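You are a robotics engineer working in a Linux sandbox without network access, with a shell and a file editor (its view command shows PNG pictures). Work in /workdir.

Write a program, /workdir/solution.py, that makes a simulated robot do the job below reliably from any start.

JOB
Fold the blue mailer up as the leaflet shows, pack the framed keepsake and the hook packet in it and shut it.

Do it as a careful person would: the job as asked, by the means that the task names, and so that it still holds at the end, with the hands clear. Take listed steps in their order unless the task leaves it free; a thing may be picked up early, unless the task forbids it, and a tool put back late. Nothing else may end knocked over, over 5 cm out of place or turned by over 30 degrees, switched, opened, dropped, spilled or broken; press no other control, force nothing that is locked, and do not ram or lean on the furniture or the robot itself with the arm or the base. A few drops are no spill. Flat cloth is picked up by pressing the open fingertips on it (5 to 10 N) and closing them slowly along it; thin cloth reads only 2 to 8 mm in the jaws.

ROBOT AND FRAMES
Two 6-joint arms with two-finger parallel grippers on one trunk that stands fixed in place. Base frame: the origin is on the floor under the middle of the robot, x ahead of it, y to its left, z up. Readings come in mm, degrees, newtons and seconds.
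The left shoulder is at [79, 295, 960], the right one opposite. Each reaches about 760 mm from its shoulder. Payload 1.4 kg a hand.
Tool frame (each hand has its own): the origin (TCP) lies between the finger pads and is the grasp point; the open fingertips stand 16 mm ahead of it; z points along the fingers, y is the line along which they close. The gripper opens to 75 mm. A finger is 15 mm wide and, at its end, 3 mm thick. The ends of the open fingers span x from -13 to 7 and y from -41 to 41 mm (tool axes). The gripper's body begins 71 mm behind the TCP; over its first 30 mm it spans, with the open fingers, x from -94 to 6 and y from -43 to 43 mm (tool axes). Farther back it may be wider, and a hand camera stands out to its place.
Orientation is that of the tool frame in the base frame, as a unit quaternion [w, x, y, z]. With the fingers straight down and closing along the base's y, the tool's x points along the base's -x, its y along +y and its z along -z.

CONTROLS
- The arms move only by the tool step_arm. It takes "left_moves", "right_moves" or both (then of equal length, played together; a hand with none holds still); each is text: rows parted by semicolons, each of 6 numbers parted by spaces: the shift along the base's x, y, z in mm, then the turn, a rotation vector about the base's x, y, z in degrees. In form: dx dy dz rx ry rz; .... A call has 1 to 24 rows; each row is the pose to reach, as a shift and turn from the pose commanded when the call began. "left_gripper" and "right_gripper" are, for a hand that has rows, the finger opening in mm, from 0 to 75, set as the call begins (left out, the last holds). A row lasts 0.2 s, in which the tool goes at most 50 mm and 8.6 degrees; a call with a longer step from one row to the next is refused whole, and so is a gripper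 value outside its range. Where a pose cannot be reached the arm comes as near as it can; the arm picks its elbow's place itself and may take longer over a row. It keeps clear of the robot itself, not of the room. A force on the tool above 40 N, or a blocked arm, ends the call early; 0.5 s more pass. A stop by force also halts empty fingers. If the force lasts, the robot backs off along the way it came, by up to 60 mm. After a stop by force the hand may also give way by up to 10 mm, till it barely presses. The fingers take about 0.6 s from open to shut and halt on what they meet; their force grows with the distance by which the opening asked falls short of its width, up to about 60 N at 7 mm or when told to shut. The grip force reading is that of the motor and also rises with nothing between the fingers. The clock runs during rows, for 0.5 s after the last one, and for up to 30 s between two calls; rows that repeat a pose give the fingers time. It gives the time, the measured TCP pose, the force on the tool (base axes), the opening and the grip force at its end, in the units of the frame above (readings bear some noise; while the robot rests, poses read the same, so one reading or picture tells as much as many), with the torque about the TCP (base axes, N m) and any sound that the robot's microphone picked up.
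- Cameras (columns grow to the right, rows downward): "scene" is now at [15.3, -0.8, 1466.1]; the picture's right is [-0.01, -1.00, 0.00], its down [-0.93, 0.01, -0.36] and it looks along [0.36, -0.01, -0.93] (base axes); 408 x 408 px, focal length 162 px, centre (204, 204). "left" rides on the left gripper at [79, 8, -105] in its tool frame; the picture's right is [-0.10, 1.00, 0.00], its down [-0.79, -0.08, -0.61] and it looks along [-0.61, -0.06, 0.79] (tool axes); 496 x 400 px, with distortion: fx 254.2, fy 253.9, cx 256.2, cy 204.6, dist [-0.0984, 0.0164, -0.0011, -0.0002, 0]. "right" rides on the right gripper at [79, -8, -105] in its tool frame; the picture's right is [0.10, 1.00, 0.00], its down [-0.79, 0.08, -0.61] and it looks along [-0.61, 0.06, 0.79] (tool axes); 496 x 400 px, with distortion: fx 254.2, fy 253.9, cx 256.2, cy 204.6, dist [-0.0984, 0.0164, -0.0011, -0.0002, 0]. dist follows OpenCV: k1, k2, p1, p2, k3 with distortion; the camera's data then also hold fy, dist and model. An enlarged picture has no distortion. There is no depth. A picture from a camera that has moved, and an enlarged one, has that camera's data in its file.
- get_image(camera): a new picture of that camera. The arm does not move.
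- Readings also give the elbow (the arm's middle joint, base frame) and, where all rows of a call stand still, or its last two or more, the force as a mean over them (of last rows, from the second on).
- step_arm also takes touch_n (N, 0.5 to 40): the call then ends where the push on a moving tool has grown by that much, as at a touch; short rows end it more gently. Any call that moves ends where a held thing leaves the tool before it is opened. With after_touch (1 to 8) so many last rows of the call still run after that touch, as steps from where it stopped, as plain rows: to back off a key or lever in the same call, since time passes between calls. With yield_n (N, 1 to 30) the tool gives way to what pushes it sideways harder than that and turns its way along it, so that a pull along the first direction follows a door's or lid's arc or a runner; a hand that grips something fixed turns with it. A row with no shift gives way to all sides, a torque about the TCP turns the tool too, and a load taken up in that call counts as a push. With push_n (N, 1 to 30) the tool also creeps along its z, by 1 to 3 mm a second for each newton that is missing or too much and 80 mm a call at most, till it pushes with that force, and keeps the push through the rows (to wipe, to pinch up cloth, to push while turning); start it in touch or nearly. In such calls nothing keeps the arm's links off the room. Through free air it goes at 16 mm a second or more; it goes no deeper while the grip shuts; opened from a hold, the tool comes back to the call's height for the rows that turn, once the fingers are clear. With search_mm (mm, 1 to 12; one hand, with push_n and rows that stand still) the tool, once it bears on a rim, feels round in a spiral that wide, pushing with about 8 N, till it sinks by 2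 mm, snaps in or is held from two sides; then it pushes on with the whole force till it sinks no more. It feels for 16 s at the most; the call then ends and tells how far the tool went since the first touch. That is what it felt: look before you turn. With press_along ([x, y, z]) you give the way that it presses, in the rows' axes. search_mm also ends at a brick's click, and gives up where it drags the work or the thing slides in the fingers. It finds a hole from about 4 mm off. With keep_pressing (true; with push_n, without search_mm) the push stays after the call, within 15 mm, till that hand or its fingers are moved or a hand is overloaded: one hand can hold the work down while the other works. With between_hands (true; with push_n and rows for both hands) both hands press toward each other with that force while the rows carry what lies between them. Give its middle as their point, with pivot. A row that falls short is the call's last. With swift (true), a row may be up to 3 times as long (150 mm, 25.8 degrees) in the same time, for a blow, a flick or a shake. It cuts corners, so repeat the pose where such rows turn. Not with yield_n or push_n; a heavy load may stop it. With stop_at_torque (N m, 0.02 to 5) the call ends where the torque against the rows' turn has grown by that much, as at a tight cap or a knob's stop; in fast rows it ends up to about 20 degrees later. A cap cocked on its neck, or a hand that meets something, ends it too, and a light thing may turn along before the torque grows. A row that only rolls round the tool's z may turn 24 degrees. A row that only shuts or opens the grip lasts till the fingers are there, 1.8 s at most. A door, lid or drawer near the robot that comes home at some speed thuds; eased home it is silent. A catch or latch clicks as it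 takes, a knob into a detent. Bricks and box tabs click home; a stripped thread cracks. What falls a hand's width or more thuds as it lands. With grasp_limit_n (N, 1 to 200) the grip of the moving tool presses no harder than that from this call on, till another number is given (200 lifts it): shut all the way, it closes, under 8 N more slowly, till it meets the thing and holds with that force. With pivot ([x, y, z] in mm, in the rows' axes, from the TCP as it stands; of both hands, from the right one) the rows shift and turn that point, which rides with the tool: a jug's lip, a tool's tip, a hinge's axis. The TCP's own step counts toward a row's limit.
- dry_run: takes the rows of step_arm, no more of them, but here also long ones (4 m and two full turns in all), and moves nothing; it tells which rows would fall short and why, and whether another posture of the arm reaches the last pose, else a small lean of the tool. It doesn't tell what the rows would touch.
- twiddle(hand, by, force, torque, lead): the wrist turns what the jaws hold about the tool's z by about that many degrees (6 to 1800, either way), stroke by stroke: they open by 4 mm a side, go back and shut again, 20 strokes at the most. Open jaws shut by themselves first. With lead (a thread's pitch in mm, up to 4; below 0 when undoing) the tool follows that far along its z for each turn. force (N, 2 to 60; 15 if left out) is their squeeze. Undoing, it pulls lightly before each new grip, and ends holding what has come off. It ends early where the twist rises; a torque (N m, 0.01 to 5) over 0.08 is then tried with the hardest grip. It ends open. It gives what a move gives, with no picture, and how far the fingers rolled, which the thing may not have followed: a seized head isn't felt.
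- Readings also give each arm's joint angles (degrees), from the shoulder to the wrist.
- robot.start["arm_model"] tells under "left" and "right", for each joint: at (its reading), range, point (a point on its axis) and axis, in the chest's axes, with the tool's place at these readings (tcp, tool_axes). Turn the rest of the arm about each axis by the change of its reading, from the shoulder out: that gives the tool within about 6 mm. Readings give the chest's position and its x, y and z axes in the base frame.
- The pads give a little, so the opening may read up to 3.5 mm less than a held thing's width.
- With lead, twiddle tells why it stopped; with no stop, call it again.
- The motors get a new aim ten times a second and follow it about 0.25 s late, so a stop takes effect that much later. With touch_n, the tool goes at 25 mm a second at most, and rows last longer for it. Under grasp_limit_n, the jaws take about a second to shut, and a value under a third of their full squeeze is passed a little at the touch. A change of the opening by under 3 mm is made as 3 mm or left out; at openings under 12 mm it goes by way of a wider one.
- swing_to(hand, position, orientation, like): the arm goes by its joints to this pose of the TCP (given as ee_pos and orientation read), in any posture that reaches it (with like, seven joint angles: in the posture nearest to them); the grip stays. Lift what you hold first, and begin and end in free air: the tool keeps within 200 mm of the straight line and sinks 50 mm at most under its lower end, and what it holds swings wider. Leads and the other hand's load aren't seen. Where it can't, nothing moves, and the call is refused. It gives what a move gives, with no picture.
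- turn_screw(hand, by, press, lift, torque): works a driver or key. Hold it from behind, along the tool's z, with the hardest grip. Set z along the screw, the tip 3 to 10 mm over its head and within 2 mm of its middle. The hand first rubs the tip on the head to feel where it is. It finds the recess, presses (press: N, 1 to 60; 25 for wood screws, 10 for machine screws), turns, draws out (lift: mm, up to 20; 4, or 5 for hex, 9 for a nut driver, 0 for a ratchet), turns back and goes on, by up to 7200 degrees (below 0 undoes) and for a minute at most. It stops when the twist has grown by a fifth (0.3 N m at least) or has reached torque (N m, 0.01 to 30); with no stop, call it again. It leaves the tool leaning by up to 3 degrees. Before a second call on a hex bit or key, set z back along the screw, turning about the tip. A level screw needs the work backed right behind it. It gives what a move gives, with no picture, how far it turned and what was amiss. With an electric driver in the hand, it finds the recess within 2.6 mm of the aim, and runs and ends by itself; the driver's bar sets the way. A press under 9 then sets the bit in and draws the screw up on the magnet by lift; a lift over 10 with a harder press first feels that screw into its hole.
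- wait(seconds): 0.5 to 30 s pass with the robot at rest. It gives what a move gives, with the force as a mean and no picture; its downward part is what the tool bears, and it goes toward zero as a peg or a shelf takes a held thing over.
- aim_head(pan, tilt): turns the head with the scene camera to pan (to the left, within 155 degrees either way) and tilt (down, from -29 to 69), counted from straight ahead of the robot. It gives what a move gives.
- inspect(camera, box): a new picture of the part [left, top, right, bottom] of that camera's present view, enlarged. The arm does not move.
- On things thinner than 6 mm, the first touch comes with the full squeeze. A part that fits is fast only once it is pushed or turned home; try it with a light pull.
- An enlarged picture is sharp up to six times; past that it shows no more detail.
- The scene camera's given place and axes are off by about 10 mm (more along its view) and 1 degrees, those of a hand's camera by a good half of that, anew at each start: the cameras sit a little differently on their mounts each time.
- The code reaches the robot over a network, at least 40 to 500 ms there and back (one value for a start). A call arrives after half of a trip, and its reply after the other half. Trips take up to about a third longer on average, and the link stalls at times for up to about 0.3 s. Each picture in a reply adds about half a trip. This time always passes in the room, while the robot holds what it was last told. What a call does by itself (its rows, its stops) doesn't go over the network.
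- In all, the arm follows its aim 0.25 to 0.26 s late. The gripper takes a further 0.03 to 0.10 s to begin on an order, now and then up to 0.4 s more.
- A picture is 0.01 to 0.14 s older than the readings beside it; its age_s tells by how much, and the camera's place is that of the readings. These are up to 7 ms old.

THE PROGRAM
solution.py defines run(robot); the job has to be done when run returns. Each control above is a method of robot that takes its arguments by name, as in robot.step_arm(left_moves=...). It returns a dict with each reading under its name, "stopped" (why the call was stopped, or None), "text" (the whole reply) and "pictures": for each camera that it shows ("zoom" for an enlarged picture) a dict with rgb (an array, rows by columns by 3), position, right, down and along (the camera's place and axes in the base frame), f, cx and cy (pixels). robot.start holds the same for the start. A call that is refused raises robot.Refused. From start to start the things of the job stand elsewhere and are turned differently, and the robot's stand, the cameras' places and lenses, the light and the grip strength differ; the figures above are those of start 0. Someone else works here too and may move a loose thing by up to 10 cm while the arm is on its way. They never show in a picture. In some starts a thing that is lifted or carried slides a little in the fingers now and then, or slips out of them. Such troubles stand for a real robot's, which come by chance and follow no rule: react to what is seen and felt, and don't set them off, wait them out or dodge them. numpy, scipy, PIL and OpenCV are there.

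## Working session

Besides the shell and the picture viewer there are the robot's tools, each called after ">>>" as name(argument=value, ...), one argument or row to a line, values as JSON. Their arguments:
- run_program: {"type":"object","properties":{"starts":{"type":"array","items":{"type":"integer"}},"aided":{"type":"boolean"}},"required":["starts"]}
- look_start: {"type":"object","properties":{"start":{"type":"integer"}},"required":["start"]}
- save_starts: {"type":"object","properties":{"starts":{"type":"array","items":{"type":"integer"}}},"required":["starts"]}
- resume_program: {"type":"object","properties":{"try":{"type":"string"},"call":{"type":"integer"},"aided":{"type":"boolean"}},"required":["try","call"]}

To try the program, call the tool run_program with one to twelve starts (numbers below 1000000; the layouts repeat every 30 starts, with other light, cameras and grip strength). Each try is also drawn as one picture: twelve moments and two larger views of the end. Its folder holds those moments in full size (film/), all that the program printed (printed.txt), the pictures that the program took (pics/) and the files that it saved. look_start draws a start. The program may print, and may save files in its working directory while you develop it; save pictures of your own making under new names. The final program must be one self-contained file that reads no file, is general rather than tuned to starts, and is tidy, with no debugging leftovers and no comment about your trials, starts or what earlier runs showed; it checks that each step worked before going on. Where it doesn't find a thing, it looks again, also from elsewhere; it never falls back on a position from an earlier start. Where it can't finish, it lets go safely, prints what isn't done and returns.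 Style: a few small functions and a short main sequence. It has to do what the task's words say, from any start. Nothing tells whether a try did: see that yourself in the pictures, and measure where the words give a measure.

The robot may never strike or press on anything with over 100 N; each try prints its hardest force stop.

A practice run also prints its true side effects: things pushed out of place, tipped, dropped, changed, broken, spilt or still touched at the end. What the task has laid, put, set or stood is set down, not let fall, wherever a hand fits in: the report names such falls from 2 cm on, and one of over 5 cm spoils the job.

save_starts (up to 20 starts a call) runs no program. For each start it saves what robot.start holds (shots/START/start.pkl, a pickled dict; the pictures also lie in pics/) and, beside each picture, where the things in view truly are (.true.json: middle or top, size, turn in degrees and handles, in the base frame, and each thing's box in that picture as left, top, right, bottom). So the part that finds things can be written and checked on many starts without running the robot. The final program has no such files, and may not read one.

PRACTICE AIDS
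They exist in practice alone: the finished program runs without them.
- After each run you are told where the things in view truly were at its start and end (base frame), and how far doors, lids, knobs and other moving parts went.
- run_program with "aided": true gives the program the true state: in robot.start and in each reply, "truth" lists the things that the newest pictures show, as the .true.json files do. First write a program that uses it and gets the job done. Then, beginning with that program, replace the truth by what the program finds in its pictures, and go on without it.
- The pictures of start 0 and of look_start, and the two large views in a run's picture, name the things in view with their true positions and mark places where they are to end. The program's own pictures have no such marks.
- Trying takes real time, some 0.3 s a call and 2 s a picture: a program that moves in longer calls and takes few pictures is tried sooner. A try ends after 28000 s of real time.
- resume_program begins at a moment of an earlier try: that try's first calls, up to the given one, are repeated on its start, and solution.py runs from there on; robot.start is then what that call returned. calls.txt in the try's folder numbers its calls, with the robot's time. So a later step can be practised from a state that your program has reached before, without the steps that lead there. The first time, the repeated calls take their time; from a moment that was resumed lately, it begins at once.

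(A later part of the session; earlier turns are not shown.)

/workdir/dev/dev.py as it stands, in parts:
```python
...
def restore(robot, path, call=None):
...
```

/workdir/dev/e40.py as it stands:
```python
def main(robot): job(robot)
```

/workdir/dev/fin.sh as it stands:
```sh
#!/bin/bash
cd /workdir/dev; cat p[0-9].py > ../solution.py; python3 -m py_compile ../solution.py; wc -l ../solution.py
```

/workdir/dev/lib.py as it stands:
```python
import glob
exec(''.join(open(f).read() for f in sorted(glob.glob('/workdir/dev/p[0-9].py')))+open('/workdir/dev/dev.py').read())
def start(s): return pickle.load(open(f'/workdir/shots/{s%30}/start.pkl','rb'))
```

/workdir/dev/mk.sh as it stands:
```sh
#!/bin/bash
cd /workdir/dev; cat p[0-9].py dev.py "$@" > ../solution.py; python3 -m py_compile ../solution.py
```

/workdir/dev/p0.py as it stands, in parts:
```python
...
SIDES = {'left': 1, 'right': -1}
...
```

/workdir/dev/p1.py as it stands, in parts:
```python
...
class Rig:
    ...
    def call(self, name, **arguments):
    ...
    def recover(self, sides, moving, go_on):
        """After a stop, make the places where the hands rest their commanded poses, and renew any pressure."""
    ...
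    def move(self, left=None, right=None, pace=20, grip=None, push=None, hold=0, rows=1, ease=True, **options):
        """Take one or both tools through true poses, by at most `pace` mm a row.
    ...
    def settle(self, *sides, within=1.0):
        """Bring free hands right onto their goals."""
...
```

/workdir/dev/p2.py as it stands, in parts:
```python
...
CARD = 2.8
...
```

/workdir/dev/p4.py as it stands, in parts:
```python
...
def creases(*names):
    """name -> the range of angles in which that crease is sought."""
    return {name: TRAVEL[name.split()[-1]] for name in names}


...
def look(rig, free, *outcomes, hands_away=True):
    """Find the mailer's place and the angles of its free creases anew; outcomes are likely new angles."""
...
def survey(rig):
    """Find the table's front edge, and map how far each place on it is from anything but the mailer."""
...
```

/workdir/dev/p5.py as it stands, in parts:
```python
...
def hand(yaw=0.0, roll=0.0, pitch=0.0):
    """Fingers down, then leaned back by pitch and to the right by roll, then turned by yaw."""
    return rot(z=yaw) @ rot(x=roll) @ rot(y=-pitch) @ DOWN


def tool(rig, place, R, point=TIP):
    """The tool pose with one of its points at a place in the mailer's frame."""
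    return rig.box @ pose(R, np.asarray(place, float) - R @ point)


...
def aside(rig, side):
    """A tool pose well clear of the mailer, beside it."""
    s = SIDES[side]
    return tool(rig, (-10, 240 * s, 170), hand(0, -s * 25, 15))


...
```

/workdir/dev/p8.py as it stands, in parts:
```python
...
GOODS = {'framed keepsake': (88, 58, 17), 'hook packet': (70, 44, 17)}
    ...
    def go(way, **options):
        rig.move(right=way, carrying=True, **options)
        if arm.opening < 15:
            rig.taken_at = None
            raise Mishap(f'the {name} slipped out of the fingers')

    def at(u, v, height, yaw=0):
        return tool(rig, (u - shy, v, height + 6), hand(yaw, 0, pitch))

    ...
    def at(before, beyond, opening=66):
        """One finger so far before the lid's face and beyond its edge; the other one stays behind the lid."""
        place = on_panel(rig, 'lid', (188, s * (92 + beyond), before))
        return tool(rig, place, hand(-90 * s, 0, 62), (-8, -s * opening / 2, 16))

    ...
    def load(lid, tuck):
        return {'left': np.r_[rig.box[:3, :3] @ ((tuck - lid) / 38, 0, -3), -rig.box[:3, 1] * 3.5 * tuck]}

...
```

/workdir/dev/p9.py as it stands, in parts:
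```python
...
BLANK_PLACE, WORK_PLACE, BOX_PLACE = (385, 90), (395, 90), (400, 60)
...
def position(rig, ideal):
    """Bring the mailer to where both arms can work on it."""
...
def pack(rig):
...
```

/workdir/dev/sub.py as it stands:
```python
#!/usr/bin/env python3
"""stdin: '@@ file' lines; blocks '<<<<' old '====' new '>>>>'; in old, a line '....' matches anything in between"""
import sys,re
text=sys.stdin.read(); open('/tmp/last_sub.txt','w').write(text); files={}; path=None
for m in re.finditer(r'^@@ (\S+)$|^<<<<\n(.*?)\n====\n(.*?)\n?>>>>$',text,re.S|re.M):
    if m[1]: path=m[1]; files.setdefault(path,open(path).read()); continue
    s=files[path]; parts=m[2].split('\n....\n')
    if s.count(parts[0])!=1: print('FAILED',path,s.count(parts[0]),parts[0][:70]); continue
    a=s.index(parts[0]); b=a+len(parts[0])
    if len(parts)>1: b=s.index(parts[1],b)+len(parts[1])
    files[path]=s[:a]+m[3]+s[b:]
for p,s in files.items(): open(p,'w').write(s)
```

View /tmp/m.png

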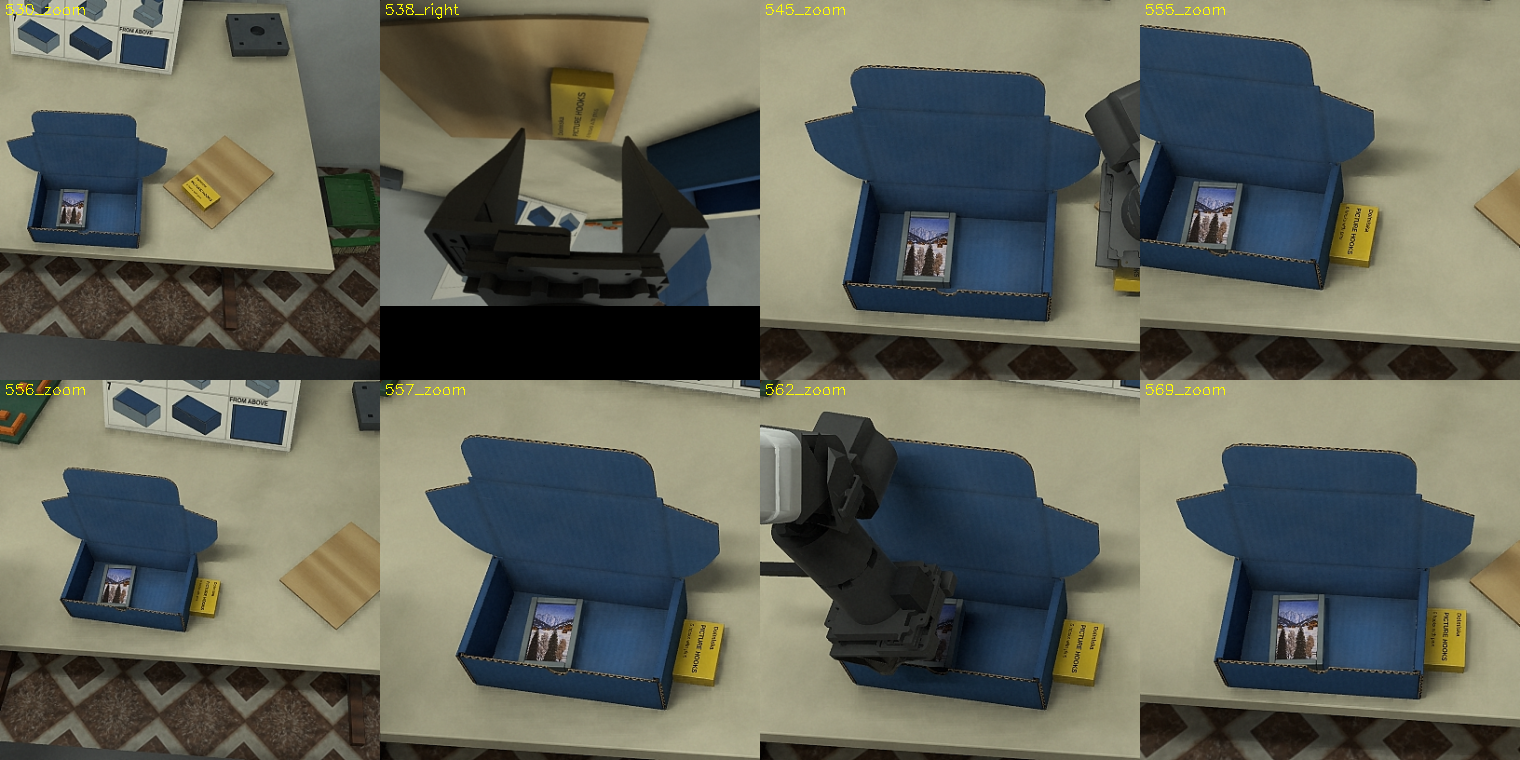

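```bash
cd /workdir && cp solution.py dev/bak/final_a.py && cat > solution.py <<'EOF'
def run(robot):
    r = robot.wait(seconds=0.5)
    print(r['right_ee_pos'], r['right_opening'])
    for cam in ('right', 'scene'):
        for t in robot.get_image(camera=cam)['truth']:
            if t['name'] in ('hook packet', 'blue mailer'): print(cam, {k: v for k, v in t.items() if k in ('name', 'centre', 'yaw', 'tilt')})
EOF
```

```text
(no output)
```

>>> resume_program(
  try="071_start282",
  call=487,
  aided=true,
)

```text
start 282: the program ran to its end; ended at 1189 s after 3 calls; force stops 0; side effects: ml hooks is still touched; picture: runs/072_start282/film.png
truly, at the start (base frame, mm): blue mailer middle [490.0, 263.0, 741.0], turned -101.0 degrees; framed keepsake middle [572.0, -207.0, 754.0], turned -130.0 degrees; blue mailer inside top [494.0, 263.0, 743.0], turned -101.0 degrees; hook packet middle [496.0, -135.0, 754.0], turned -139.0 degrees; blue mailer front wall middle [400.0, 280.0, 741.0], turned to 0.0 degrees (shut 90.0, open 0.0); blue mailer right front ear middle [377.0, 155.0, 741.0], turned to -0.0 degrees (shut 90.0, open 0.0); blue mailer right outer wall middle [465.0, 132.0, 741.0], turned to 0.0 degrees (shut 90.0, open 0.0); blue mailer right wall top middle [459.0, 98.0, 741.0], turned to 0.0 degrees (shut 90.0, open 0.0); blue mailer left front ear middle [424.0, 405.0, 741.0], turned to -0.0 degrees (shut 90.0, open 0.0); blue mailer right inner wall middle [453.0, 66.0, 741.0], turned to 0.0 degrees (shut 90.0, open 0.0); blue mailer left outer wall middle [514.0, 395.0, 741.0], turned to 0.0 degrees (shut 90.0, open 0.0); blue mailer back wall middle [580.0, 246.0, 741.0], turned to -0.0 degrees (shut 90.0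, open 0.0); blue mailer right back ear middle [556.0, 122.0, 741.0], turned to 0.0 degrees (shut 90.0, open 0.0); blue mailer left wall top middle [521.0, 428.0, 741.0], turned to 0.0 degrees (shut 90.0, open 0.0); blue mailer left inner wall middle [527.0, 461.0, 741.0], turned to 0.0 degrees (shut 90.0, open 0.0); blue mailer left back ear middle [602.0, 372.0, 741.0], turned to 0.0 degrees (shut 90.0, open 0.0)
truly, at the end (base frame, mm): blue mailer middle [429.0, 92.0, 741.0], turned -90.0 degrees; framed keepsake middle [441.0, 125.0, 751.0], turned -88.0 degrees; blue mailer inside top [433.0, 92.0, 743.0], turned -90.0 degrees; hook packet middle [428.0, -99.0, 774.0], turned -180.0 degrees; blue mailer right outer wall middle [430.0, -12.0, 772.0], turned to 89.6 degrees (shut 90.0, open 0.0); blue mailer right wall top middle [429.0, -9.0, 803.0], turned to 80.2 degrees (shut 90.0, open 0.0); blue mailer right front ear middle [395.0, -9.0, 771.0], turned to 89.5 degrees (shut 90.0, open 0.0); blue mailer right inner wall middle [429.0, -5.0, 774.0], turned to 99.0 degrees (shut 90.0, open 0.0); blue mailer right back ear middle [464.0, -8.0, 771.0], turned to 89.5 degrees (shut 90.0, open 0.0); blue mailer right lid wing middle [492.0, -23.0, 864.0], turned to 1.3 degrees (shut 90.0, open 0.0); goods board middle [540.0, -176.0, 743.0], turned -134.0 degrees; blue mailer front wall middle [367.0, 92.0, 772.0], turned to 89.3 degrees (shut 90.0, open 0.0); blue mailer back wall middle [491.0, 92.0, 772.0], turned to 89.3 degrees (shut 90.0, open 0.0); blue mailer lid middle [492.0, 92.0, 862.0], turned to -0.1 degrees (shut 90.0, open 0.0); blue mailer tuck flap middle [494.0, 92.0, 949.0], turned to -0.0 degrees (shut 90.0, open 0.0); blue mailer left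 inner wall middle [429.0, 188.0, 774.0], turned to 98.9 degrees (shut 90.0, open 0.0)
truly, parts that move: blue mailer front wall turns from 90 (shut) to 0 (open) degrees: 0 at the start, 0 to 142.8 on the way, 89.3 at the end; blue mailer right front ear turns from 90 (shut) to 0 (open) degrees: -0 at the start, -18 to 142.5 on the way, 89.5 at the end; blue mailer right outer wall turns from 90 (shut) to 0 (open) degrees: 0 at the start, 0 to 90.4 on the way, 89.6 at the end; blue mailer right wall top turns from 90 (shut) to 0 (open) degrees: 0 at the start, 0 to 97.8 on the way, 80.2 at the end; blue mailer left front ear turns from 90 (shut) to 0 (open) degrees: -0 at the start, -18 to 148.3 on the way, 89.5 at the end; blue mailer right inner wall turns from 90 (shut) to 0 (open) degrees: 0 at the start, 0 to 110.6 on the way, 99 at the end; blue mailer left outer wall turns from 90 (shut) to 0 (open) degrees: 0 at the start, 0 to 90.4 on the way, 89.6 at the end; blue mailer back wall turns from 90 (shut) to 0 (open) degrees: -0 at the start, -0.9 to 144.1 on the way, 89.3 at the end
[412.3, -89.5, 802.1] 42.3
right {'name': 'blue mailer', 'centre': [429.0, 92.0, 741.0], 'yaw': -90.0, 'tilt': 0}
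right {'name': 'hook packet', 'centre': [428.0, -99.0, 774.0], 'yaw': -180.0, 'tilt': 15}
scene {'name': 'blue mailer', 'centre': [429.0, 92.0, 741.0], 'yaw': -90.0, 'tilt': 0}
scene {'name': 'hook packet', 'centre': [428.0, -99.0, 774.0], 'yaw': -180.0, 'tilt': 15}
```

```bash
cd /workdir && cp dev/bak/final_a.py solution.py && ls runs/072_start282/pics && cd dev && cat > tools/hp.py <<'EOF'
exec(open('/workdir/dev/lib.py').read())
# true pose of the held goods at the confirm beside the box
for d in sorted(sum([glob.glob('/workdir/runs/'+g) for g in sys.argv[1:]],[])):
    log=pickle.load(open(d+'/log.pkl','rb')); states,_=pickle.load(open(d+'/states.pkl','rb')); out=[]
    for n,name,kw,r,arms in log:
        if name=='inspect' and n in states:
            st,ad,_,true,things=pickle.loads(states[n])
            if st.get('taken_at') is not None:
                t=max((things[k] for k in GOODS), key=lambda t:t['centre'][2]); out.append('%s z%d tilt %s'%(t['name'][:4],t['centre'][2],t['tilt']))
    print(d.split('start')[1], '; '.join(out))
EOF
python3 tools/hp.py '063*' '062*'
```

```text
547_zoom.json
547_zoom.png
549_right.json
549_right.png
550_scene.json
550_scene.png
217 fram z788 tilt 0; hook z787 tilt 0
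218 fram z782 tilt 1; hook z783 tilt 1
222 fram z786 tilt 0; hook z785 tilt 1
223 fram z786 tilt 1; hook z786 tilt 0
224 fram z783 tilt 1; hook z787 tilt 0
226 fram z781 tilt 11; hook z787 tilt 1
227 fram z783 tilt 1; hook z788 tilt 1
228 fram z784 tilt 1; hook z785 tilt 5
230 fram z786 tilt 1; hook z785 tilt 1
232 fram z786 tilt 0; hook z787 tilt 0
233 fram z784 tilt 1; hook z787 tilt 0
234 
240 
241 fram z785 tilt 0; hook z788 tilt 1
242 fram z788 tilt 1; hook z788 tilt 0
243 fram z786 tilt 0; hook z786 tilt 0
245 fram z787 tilt 1; hook z787 tilt 1
246 fram z787 tilt 1; hook z786 tilt 0
248 fram z780 tilt 9; hook z787 tilt 2
249 fram z784 tilt 0; hook z784 tilt 1
251 fram z785 tilt 0; hook z784 tilt 0
252 fram z787 tilt 0; hook z785 tilt 0
263 fram z784 tilt 1; hook z787 tilt 0
264 fram z783 tilt 1; hook z787 tilt 1
```

```bash
cd /workdir/dev && ./sub.py <<'EOF'
@@ p4.py
<<<<
def confirm(rig):
====
def confirm(rig, within=7):
>>>>
<<<<
> (7, 7, 3.5)).any() or
====
> (within, within, within / 2)).any() or
>>>>
@@ p8.py
<<<<
    go([at(-12, -175, 84), at(-8, slot[1], 84), at(*slot[:2], 62), at(*slot[:2], slot[2] + 16)])
    rig.settle('right', within=2)
====
    over = 102   # clears the wall even if the thing hangs askew in the fingers
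    go([at(-12, -180, over), at(-8, slot[1], over), at(*slot[:2], 62), at(*slot[:2], slot[2] + 16)])
    rig.settle('right', within=2)
    confirm(rig, within=16)
>>>>
@@ p9.py
<<<<
    def pack_next(rig):
====
    def pack_next(rig):
        survey(rig)
        position(rig, WORK_PLACE)
>>>>
<<<<
creases('lid'), tries=9)
====
creases('lid'), place=None, tries=9)
>>>>
EOF
diff <(cat p[0-9].py) bak/final_a.py; ./mk.sh e40.py
```

```text
790c790
< def confirm(rig, within=7):
---
> def confirm(rig):
794c794
<     if (np.abs(place_of(inv(rig.box) @ box)) > (within, within, within / 2)).any() or unexplained > 0.2:
---
>     if (np.abs(place_of(inv(rig.box) @ box)) > (7, 7, 3.5)).any() or unexplained > 0.2:
1373,1374c1373
<     over = 102   # clears the wall even if the thing hangs askew in the fingers
<     go([at(-12, -180, over), at(-8, slot[1], over), at(*slot[:2], 62), at(*slot[:2], slot[2] + 16)])
---
>     go([at(-12, -175, 84), at(-8, slot[1], 84), at(*slot[:2], 62), at(*slot[:2], slot[2] + 16)])
1376d1374
<     confirm(rig, within=16)
1615,1616d1612
<         survey(rig)
<         position(rig, WORK_PLACE)
1624c1620
<     achieve(rig, 'packing the goods', pack_next, lambda: len(packed) == len(GOODS), creases('lid'), place=None, tries=9)
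---
>     achieve(rig, 'packing the goods', pack_next, lambda: len(packed) == len(GOODS), creases('lid'), tries=9)
```

>>> run_program(
  starts=[282],
  aided=true,
)

```text
start 282: the program ran to its end; ended at 1618 s after 665 calls; force stops 1, the hardest at 46 N; side effects: none; picture: runs/073_start282/film.png
truly, at the start (base frame, mm): blue mailer middle [490.0, 263.0, 741.0], turned -101.0 degrees; framed keepsake middle [572.0, -207.0, 754.0], turned -130.0 degrees; blue mailer inside top [494.0, 263.0, 743.0], turned -101.0 degrees; hook packet middle [496.0, -135.0, 754.0], turned -139.0 degrees; blue mailer front wall middle [400.0, 280.0, 741.0], turned to 0.0 degrees (shut 90.0, open 0.0); blue mailer right front ear middle [377.0, 155.0, 741.0], turned to -0.0 degrees (shut 90.0, open 0.0); blue mailer right outer wall middle [465.0, 132.0, 741.0], turned to 0.0 degrees (shut 90.0, open 0.0); blue mailer right wall top middle [459.0, 98.0, 741.0], turned to 0.0 degrees (shut 90.0, open 0.0); blue mailer left front ear middle [424.0, 405.0, 741.0], turned to -0.0 degrees (shut 90.0, open 0.0); blue mailer right inner wall middle [453.0, 66.0, 741.0], turned to 0.0 degrees (shut 90.0, open 0.0); blue mailer left outer wall middle [514.0, 395.0, 741.0], turned to 0.0 degrees (shut 90.0, open 0.0); blue mailer back wall middle [580.0, 246.0, 741.0], turned to -0.0 degrees (shut 90.0, open 0.0); blue mailer right back ear middle [556.0, 122.0, 741.0], turned to 0.0 degrees (shut 90.0, open 0.0); blue mailer left wall top middle [521.0, 428.0, 741.0], turned to 0.0 degrees (shut 90.0, open 0.0); blue mailer left inner wall middle [527.0, 461.0, 741.0], turned to 0.0 degrees (shut 90.0, open 0.0); blue mailer left back ear middle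 [602.0, 372.0, 741.0], turned to 0.0 degrees (shut 90.0, open 0.0)
truly, at the end (base frame, mm): blue mailer middle [436.0, 68.0, 741.0], turned -89.0 degrees; blue mailer left wall top middle [434.0, 168.0, 803.0], turned to 80.5 degrees (shut 90.0, open 0.0); blue mailer left outer wall middle [434.0, 172.0, 772.0], turned to 89.6 degrees (shut 90.0, open 0.0); blue mailer left inner wall middle [434.0, 165.0, 774.0], turned to 98.8 degrees (shut 90.0, open 0.0); blue mailer left lid wing middle [435.0, 159.0, 778.0], turned to 92.0 degrees (shut 90.0, open 0.0)
truly, parts that move: blue mailer front wall turns from 90 (shut) to 0 (open) degrees: 0 at the start, 0 to 142.8 on the way, 89.4 at the end; blue mailer right front ear turns from 90 (shut) to 0 (open) degrees: -0 at the start, -17.9 to 143 on the way, 89.5 at the end; blue mailer right outer wall turns from 90 (shut) to 0 (open) degrees: 0 at the start, 0 to 90.4 on the way, 89.6 at the end; blue mailer right wall top turns from 90 (shut) to 0 (open) degrees: 0 at the start, 0 to 98 on the way, 81.8 at the end; blue mailer left front ear turns from 90 (shut) to 0 (open) degrees: -0 at the start, -17.9 to 151.6 on the way, 89.5 at the end; blue mailer right inner wall turns from 90 (shut) to 0 (open) degrees: 0 at the start, 0 to 110.9 on the way, 97.5 at the end; blue mailer left outer wall turns from 90 (shut) to 0 (open) degrees: 0 at the start, 0 to 90.4 on the way, 89.6 at the end; blue mailer back wall turns from 90 (shut) to 0 (open) degrees: -0 at the start, -0 to 143.8 on the way, 90.7 at the end
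```

```bash
cd /workdir/dev && ./fin.sh && sed -n '/== packing/,$p' ../runs/073_start282/out.txt | cut -c1-170 | head -48
```

```text
1648 ../solution.py
== packing the goods 441
#443 head keepsake [ 560.9 -200.9  141.7] z746 true [572.0, -207.0, 754.0] 140 tilt 0
#444 head keepsake [ 561.5 -201.1  141.6] z746 true [572.0, -207.0, 754.0] 140 tilt 0
#445 head packet [ 486.9 -129.8   42.6] z746 true [496.0, -135.0, 754.0] 41 tilt 0
#446 head packet [ 486.  -130.    41.7] z746 true [496.0, -135.0, 754.0] 41 tilt 0
#452 hand keepsake [ 557.7 -201.6  142.3] z746 true [572.0, -207.0, 754.0] 140 tilt 0
#454 gripped | d(-2 -1 0) B=89 | r [ 129.7 -290.4   11.1] e[-1.6 -0.3 -0.9] F[-6 -1  0] o58
#471 look bad 0.001 at [419  92   0] moved [ 0.1 -0.  -0. ] err [ 2.5  1.1 -0.2] | L=0(-1?)
== packing the goods 471
#473 head keepsake [430.4 126.    1.1] z740 true [444.0, 120.0, 751.0] 0 tilt 0
#474 head keepsake [432.4 125.8   0.4] z740 true [444.0, 120.0, 751.0] 0 tilt 0
#475 head packet [ 487.1 -129.7   42.3] z746 true [496.0, -135.0, 754.0] 41 tilt 0
#476 head packet [ 486.  -130.    41.9] z746 true [496.0, -135.0, 754.0] 41 tilt 0
#482 hand packet [ 481.6 -132.7   42.8] z746 true [496.0, -135.0, 754.0] 41 tilt 0
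#484 gripped | d(-2 -1 0)  | r [  56.4 -228.7   13.9] e[0.6 1.2 1.9] F[-6 -1  2] o43
#500 look bad 0.001 at [419  92   0] moved [-0.  0. -0.] err [ 2.4  1.2 -0.2] | L=0(-1?)
== packing the goods 500
#502 head keepsake [430.2 126.    1.5] z740 true [444.0, 120.0, 751.0] 0 tilt 0
#503 head keepsake [432.1 125.8   1.1] z740 true [444.0, 120.0, 751.0] 0 tilt 0
#504 head packet [428.3  53.8  -0.9] z740 true [441.0, 49.0, 751.0] 179 tilt 0
#505 head packet [429.1  53.9  -0.8] z740 true [441.0, 49.0, 751.0] 179 tilt 0
#507 look bad 0.001 at [419  92   0] moved [-0. -0.  0.] err [ 2.4  1.1 -0.2] | L=0(-1?)
position [419.4  92.1   0.3] -> [416.  68.   0.] edge 332
#514 pinch 2.6 |  | l [-62.8  40.3  40.7] e[-0.6  1.1 -0.3] F[-1  1  4] o3
#519 look bad 0.001 at [419  71   0] moved [2.6 2.7 0.2] err [ 2.6  0.8 -0.3] | 
== folding the right wing in 519
#527 pinch 2.6 | d(-3 -3 -1)  | l [-62.5  40.8  41.7] e[-0.3  1.3 -0.3] F[-3  0  0] o3
#528 look bad 0.000 at [419  69   0] moved [ 0.4 -1.4 -0.5] err [2.9 1.2 0.2] | 
#545 held | d(-2 6 2) B=91? rw=156 | l [-64.2  45.6  41.8] e[-1.3  5.2 -0.1] F[-1  1  0] o3 | r [ 56.1 -64.6 120.2] e[-0.2 -4.3 -1.6] F[-8 -3  1] o12
#551 look bad 0.001 at [419  76   1] moved [0.4 7.1 1.2] err [2.5 1.5 0.4] | L=1(+1?) T=-1(-1?) rw=92(-1?)
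== folding the left wing in 551
#558 pinch 2.6 | d(-3 -2 1) rw=93 | r [-63.1 -40.3  41.5] e[-0.9 -0.7 -0.5] F[-6 -5 -1] o3
#559 look bad 0.008 at [420  77   1] moved [0.5 0.3 0.5] err [ 3.1  2.  -0.1] | 
#577 held | d(-2 -8 -1) lw=155 | l [ 55.3  65.4 122.2] e[0.2 5.1 0.6] F[-7  1  2] o12 | r [-64.3 -43.7  41.3] e[-1.2 -4.4 -0.6] F[-2 -4  3] o3
#584 look bad 0.007 at [421  71   1] moved [ 1.3 -6.1 -0.5] err [3.4 1.7 0.4] | L=1(+0?) T=1(+1?) lw=93(+0)
#584 look bad 0.007 at [421  71   1] moved [ 1.3 -6.1 -0.5] err [3.5 1.7 0.4] | L=1(+0?) T=1(+1?) lw=92(+0)
== creasing the tuck flap 584
#597 pinch 2.0 | d(-3 -2 0) L=-2 T=4 lw=92 | l [ 58.1   2.4 202.3] e[-1.1  0.3 -0.1] F[-7  2 -1] o2
#602 held | tilt 1 z 3 B=85 L=-12 T=103 | l [ 84.6   0.1 176.1] e[ 0.1 -2.   1.3] F[-6  1  4] o2 p[ 3  0 -3] | r [-15.4 -99.1  65. ] e[-3.4  0.9  1. ] F[-3 -4 14] o0 p[ 0
#611 look bad 0.008 at [423  73   1] moved [1.7 2.3 0.4] err [ 3.2  2.2 -0.2] | L=4(+2?) T=60(-1?)
#611 look bad 0.024 at [423  73   1] moved [1.7 2.  0.4] err [ 3.2  1.9 -0.2] | L=12(+10?) T=9(-52?)
== shutting the lid 611
   STOP 636 stopped in row 2 (left hand): the held thing left the tool; the commanded pose is now the measured one
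#650 held | d(-3 -1 0) B=91? L=92 T=88 | l [-61.9   4.   58.2] e[-2.   4.8 -1.3] F[-2 -3 18] o75 p[  1   0 -13] | r [-15.8 -98.8  64.5] e[-3.8  1.2  0.5] F[-3 -3 14] o0 p
#657 held | d(-2 -1 0) 
#659 look bad 0.000 at [423  73   1] moved [-0.   0.4  0.1] err [ 2.1  1.6 -0.1] | L=90(-1?) T=90(+2?)
#663 look bad 0.000 at [417  67   1] moved [-5.6 -6.4 -0.8] err [-3.5 -4.8 -0.9] | L=89(-2)
real 2161 s
```

```bash
cd /workdir/dev && python3 tools/hp.py '073*' && cat > e71.py <<'EOF'
def main(robot):
    robot.start = {**robot.wait(seconds=0.5)}
    askew = robot.start['t'] < 1200
    rig = restore(robot, '073_start282', 488 if askew else 501)
    rig.call('wait', seconds=0.5); rig.recover(SIDES, SIDES, False)
    if askew:
        look(rig, {}, hands_away=False)
        at = lambda u, v, h: tool(rig, (u, v, h + 6), hand(0, 0, 27)); slot = (0, -39, CARD); arm = rig.arms['right']
        rig.move(right=[at(-12, -180, 102), at(-8, slot[1], 102), at(*slot[:2], 62), at(*slot[:2], slot[2] + 16)], carrying=True)
        rig.settle('right', within=2); confirm(rig, within=16)
        rig.move(right=at(*slot[:2], slot[2] - 2), pace=6, hold=1, carrying=True)
        rig.move(grip={'right': min(arm.opening + 11, 75)}, grasp_limit_n=200, hold=2); rig.taken_at = None
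        rig.move(right=[at(*slot[:2], slot[2] + 30), at(-12, slot[1], 95), aside(rig, 'right')])
    look(rig, creases('lid')); pack(rig)
EOF
./mk.sh e71.py
```

```text
282 fram z786 tilt 0; fram z763 tilt 0; hook z784 tilt 1; hook z763 tilt 1
```

>>> resume_program(
  try="071_start282",
  call=487,
  aided=true,
)

```text
start 282: the program ran to its end; ended at 1223 s after 23 calls; force stops 0; side effects: none; picture: runs/074_start282/film.png
truly, at the start (base frame, mm): blue mailer middle [490.0, 263.0, 741.0], turned -101.0 degrees; framed keepsake middle [572.0, -207.0, 754.0], turned -130.0 degrees; blue mailer inside top [494.0, 263.0, 743.0], turned -101.0 degrees; hook packet middle [496.0, -135.0, 754.0], turned -139.0 degrees; blue mailer front wall middle [400.0, 280.0, 741.0], turned to 0.0 degrees (shut 90.0, open 0.0); blue mailer right front ear middle [377.0, 155.0, 741.0], turned to -0.0 degrees (shut 90.0, open 0.0); blue mailer right outer wall middle [465.0, 132.0, 741.0], turned to 0.0 degrees (shut 90.0, open 0.0); blue mailer right wall top middle [459.0, 98.0, 741.0], turned to 0.0 degrees (shut 90.0, open 0.0); blue mailer left front ear middle [424.0, 405.0, 741.0], turned to -0.0 degrees (shut 90.0, open 0.0); blue mailer right inner wall middle [453.0, 66.0, 741.0], turned to 0.0 degrees (shut 90.0, open 0.0); blue mailer left outer wall middle [514.0, 395.0, 741.0], turned to 0.0 degrees (shut 90.0, open 0.0); blue mailer back wall middle [580.0, 246.0, 741.0], turned to -0.0 degrees (shut 90.0, open 0.0); blue mailer right back ear middle [556.0, 122.0, 741.0], turned to 0.0 degrees (shut 90.0, open 0.0); blue mailer left wall top middle [521.0, 428.0, 741.0], turned to 0.0 degrees (shut 90.0, open 0.0); blue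 mailer left inner wall middle [527.0, 461.0, 741.0], turned to 0.0 degrees (shut 90.0, open 0.0); blue mailer left back ear middle [602.0, 372.0, 741.0], turned to 0.0 degrees (shut 90.0, open 0.0)
truly, at the end (base frame, mm): blue mailer middle [431.0, 91.0, 741.0], turned -89.0 degrees; framed keepsake middle [442.0, 125.0, 751.0], turned -88.0 degrees; blue mailer inside top [435.0, 91.0, 743.0], turned -89.0 degrees; hook packet middle [443.0, 55.0, 751.0], turned -177.0 degrees; blue mailer left wall top middle [430.0, 191.0, 803.0], turned to 80.3 degrees (shut 90.0, open 0.0); blue mailer left lid wing middle [492.0, 207.0, 864.0], turned to 1.2 degrees (shut 90.0, open 0.0); blue mailer left outer wall middle [430.0, 195.0, 772.0], turned to 89.6 degrees (shut 90.0, open 0.0); blue mailer left inner wall middle [430.0, 188.0, 774.0], turned to 98.9 degrees (shut 90.0, open 0.0); blue mailer front wall middle [369.0, 90.0, 772.0], turned to 89.4 degrees (shut 90.0, open 0.0); goods board middle [540.0, -176.0, 743.0], turned -134.0 degrees
truly, parts that move: blue mailer front wall turns from 90 (shut) to 0 (open) degrees: 0 at the start, 0 to 89.4 on the way, 89.4 at the end; blue mailer right front ear turns from 90 (shut) to 0 (open) degrees: -0 at the start, -0 to 89.5 on the way, 89.5 at the end; blue mailer right outer wall turns from 90 (shut) to 0 (open) degrees: 0 at the start, 0 to 89.6 on the way, 89.6 at the end; blue mailer right wall top turns from 90 (shut) to 0 (open) degrees: 0 at the start, 0 to 80.2 on the way, 80.2 at the end; blue mailer left front ear turns from 90 (shut) to 0 (open) degrees: -0 at the start, -0 to -0 on the way, -0 at the end; blue mailer right inner wall turns from 90 (shut) to 0 (open) degrees: 0 at the start,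 0 to 99 on the way, 99 at the end; blue mailer left outer wall turns from 90 (shut) to 0 (open) degrees: 0 at the start, 0 to 89.6 on the way, 89.6 at the end; blue mailer back wall turns from 90 (shut) to 0 (open) degrees: -0 at the start, -0 to 89.4 on the way, 89.4 at the end
```

>>> resume_program(
  try="071_start282",
  call=510,
  aided=true,
)

```text
start 282: the program ran to its end; ended at 1367 s after 65 calls; force stops 0; side effects: none; picture: runs/075_start282/film.png
truly, at the start (base frame, mm): blue mailer middle [490.0, 263.0, 741.0], turned -101.0 degrees; framed keepsake middle [572.0, -207.0, 754.0], turned -130.0 degrees; blue mailer inside top [494.0, 263.0, 743.0], turned -101.0 degrees; hook packet middle [496.0, -135.0, 754.0], turned -139.0 degrees; blue mailer front wall middle [400.0, 280.0, 741.0], turned to 0.0 degrees (shut 90.0, open 0.0); blue mailer right front ear middle [377.0, 155.0, 741.0], turned to -0.0 degrees (shut 90.0, open 0.0); blue mailer right outer wall middle [465.0, 132.0, 741.0], turned to 0.0 degrees (shut 90.0, open 0.0); blue mailer right wall top middle [459.0, 98.0, 741.0], turned to 0.0 degrees (shut 90.0, open 0.0); blue mailer left front ear middle [424.0, 405.0, 741.0], turned to -0.0 degrees (shut 90.0, open 0.0); blue mailer right inner wall middle [453.0, 66.0, 741.0], turned to 0.0 degrees (shut 90.0, open 0.0); blue mailer left outer wall middle [514.0, 395.0, 741.0], turned to 0.0 degrees (shut 90.0, open 0.0); blue mailer back wall middle [580.0, 246.0, 741.0], turned to -0.0 degrees (shut 90.0, open 0.0); blue mailer right back ear middle [556.0, 122.0, 741.0], turned to 0.0 degrees (shut 90.0, open 0.0); blue mailer left wall top middle [521.0, 428.0, 741.0], turned to 0.0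 degrees (shut 90.0, open 0.0); blue mailer left inner wall middle [527.0, 461.0, 741.0], turned to 0.0 degrees (shut 90.0, open 0.0); blue mailer left back ear middle [602.0, 372.0, 741.0], turned to 0.0 degrees (shut 90.0, open 0.0)
truly, at the end (base frame, mm): blue mailer middle [431.0, 90.0, 741.0], turned -90.0 degrees; framed keepsake middle [435.0, 124.0, 751.0], turned -85.0 degrees; blue mailer inside top [435.0, 90.0, 743.0], turned -90.0 degrees; hook packet middle [437.0, 49.0, 751.0], turned 179.0 degrees; blue mailer left wall top middle [431.0, 190.0, 803.0], turned to 80.4 degrees (shut 90.0, open 0.0); blue mailer left lid wing middle [494.0, 204.0, 864.0], turned to 1.2 degrees (shut 90.0, open 0.0); blue mailer left outer wall middle [431.0, 194.0, 772.0], turned to 89.6 degrees (shut 90.0, open 0.0); blue mailer left inner wall middle [431.0, 187.0, 774.0], turned to 98.9 degrees (shut 90.0, open 0.0); blue mailer front wall middle [369.0, 90.0, 772.0], turned to 89.4 degrees (shut 90.0, open 0.0); goods board middle [540.0, -176.0, 743.0], turned -134.0 degrees
truly, parts that move: blue mailer front wall turns from 90 (shut) to 0 (open) degrees: 0 at the start, 0 to 89.5 on the way, 89.4 at the end; blue mailer right front ear turns from 90 (shut) to 0 (open) degrees: -0 at the start, -0 to 90 on the way, 89.5 at the end; blue mailer right outer wall turns from 90 (shut) to 0 (open) degrees: 0 at the start, 0 to 90.4 on the way, 89.6 at the end; blue mailer right wall top turns from 90 (shut) to 0 (open) degrees: 0 at the start, 0 to 80.6 on the way, 80.6 at the end; blue mailer left front ear turns from 90 (shut) to 0 (open) degrees: -0 at the start, -0 to -0 on the way, -0 at the end; blue mailer right inner wall turns from 90 (shut) to 0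 (open) degrees: 0 at the start, 0 to 99 on the way, 98.6 at the end; blue mailer left outer wall turns from 90 (shut) to 0 (open) degrees: 0 at the start, 0 to 89.6 on the way, 89.6 at the end; blue mailer back wall turns from 90 (shut) to 0 (open) degrees: -0 at the start, -0 to 89.6 on the way, 89.6 at the end
```

```bash
cd /workdir/dev && ./fin.sh && for r in 074 075; do echo "--- $r"; grep -v "head " ../runs/${r}_start282/out.txt | cut -c1-170 | head -24; done
```

```text
1648 ../solution.py
--- 074
#492 look bad 0.002 at [417  97   1] moved [-2.4  4.7  0.5] err [3.  0.8 0.3] | 
#503 look bad 0.000 at [419  96   1] moved [ 1.6 -0.4  0.6] err [ 2.8  1.7 -0.1] | L=-1(-1?)
== packing the goods 503
#510 look bad 0.002 at [419  96   1] moved [0. 0. 0.] err [ 2.8  1.7 -0.1] | L=-1(-1?)
real 46 s
--- 075
#506 look bad 0.001 at [414 100   1] moved [-5.5  8.3  0.3] err [1.9 1.4 0.1] | L=0(+0)
== packing the goods 506
position [413.8 100.4   0.6] -> [416. 140.   0.] edge 332
#513 pinch 2.6 | d(-3 -1 0) F=90 B=90 lfe=90? lbe=90? lo=90 lr=80 li=99 rfe=90 rbe=90? ro=90 rr=81 ri=99 | l [-63.   40.2  40.5] e[-0.8  1.  -0.4] F[-4  3  1] o3
#518 look bad 0.002 at [414 135  -1] moved [-1.7 -5.  -0.7] err [ 2.3  0.8 -0.2] | 
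#528 hand packet [417.6 -28.9   0.3] z740 true [434.0, -32.0, 748.0] 0 tilt 0
#530 gripped |  | r [   1.6 -160.6    8.3] e[3.3 3.3 2.3] F[-3 -1  2] o43
#546 look bad 0.001 at [415 137  -1] moved [ 0.4  1.9 -0.2] err [1.6 0.4 0.6] | L=0(+0)
== packing the goods 546
position [414.7 136.8  -0.9] -> [416.  92.   0.] edge 332
#554 pinch 2.6 | d(-2 -1 -1)  | l [-62.3  40.   41.6] e[-0.1  0.8  0.6] F[-4  0  1] o3
#559 look bad 0.001 at [418  95   0] moved [2.1 3.3 0.3] err [ 2.1  1.3 -0.2] | 
#565 look bad 0.001 at [418  95   0] moved [ 0.  -0.1  0. ] err [ 2.2  1.2 -0.2] | L=0(+0?)
real 134 s
```

```bash
cd /workdir/dev && ./fin.sh && cp ../solution.py bak/final_b.py && grep -cE "truth|pickle|imwrite|Dev\b" ../solution.py; md5sum ../solution.py
```

```text
1648 ../solution.py
0
b547ffa4d7f9bf642cb679cfe4034d82  ../solution.py
```

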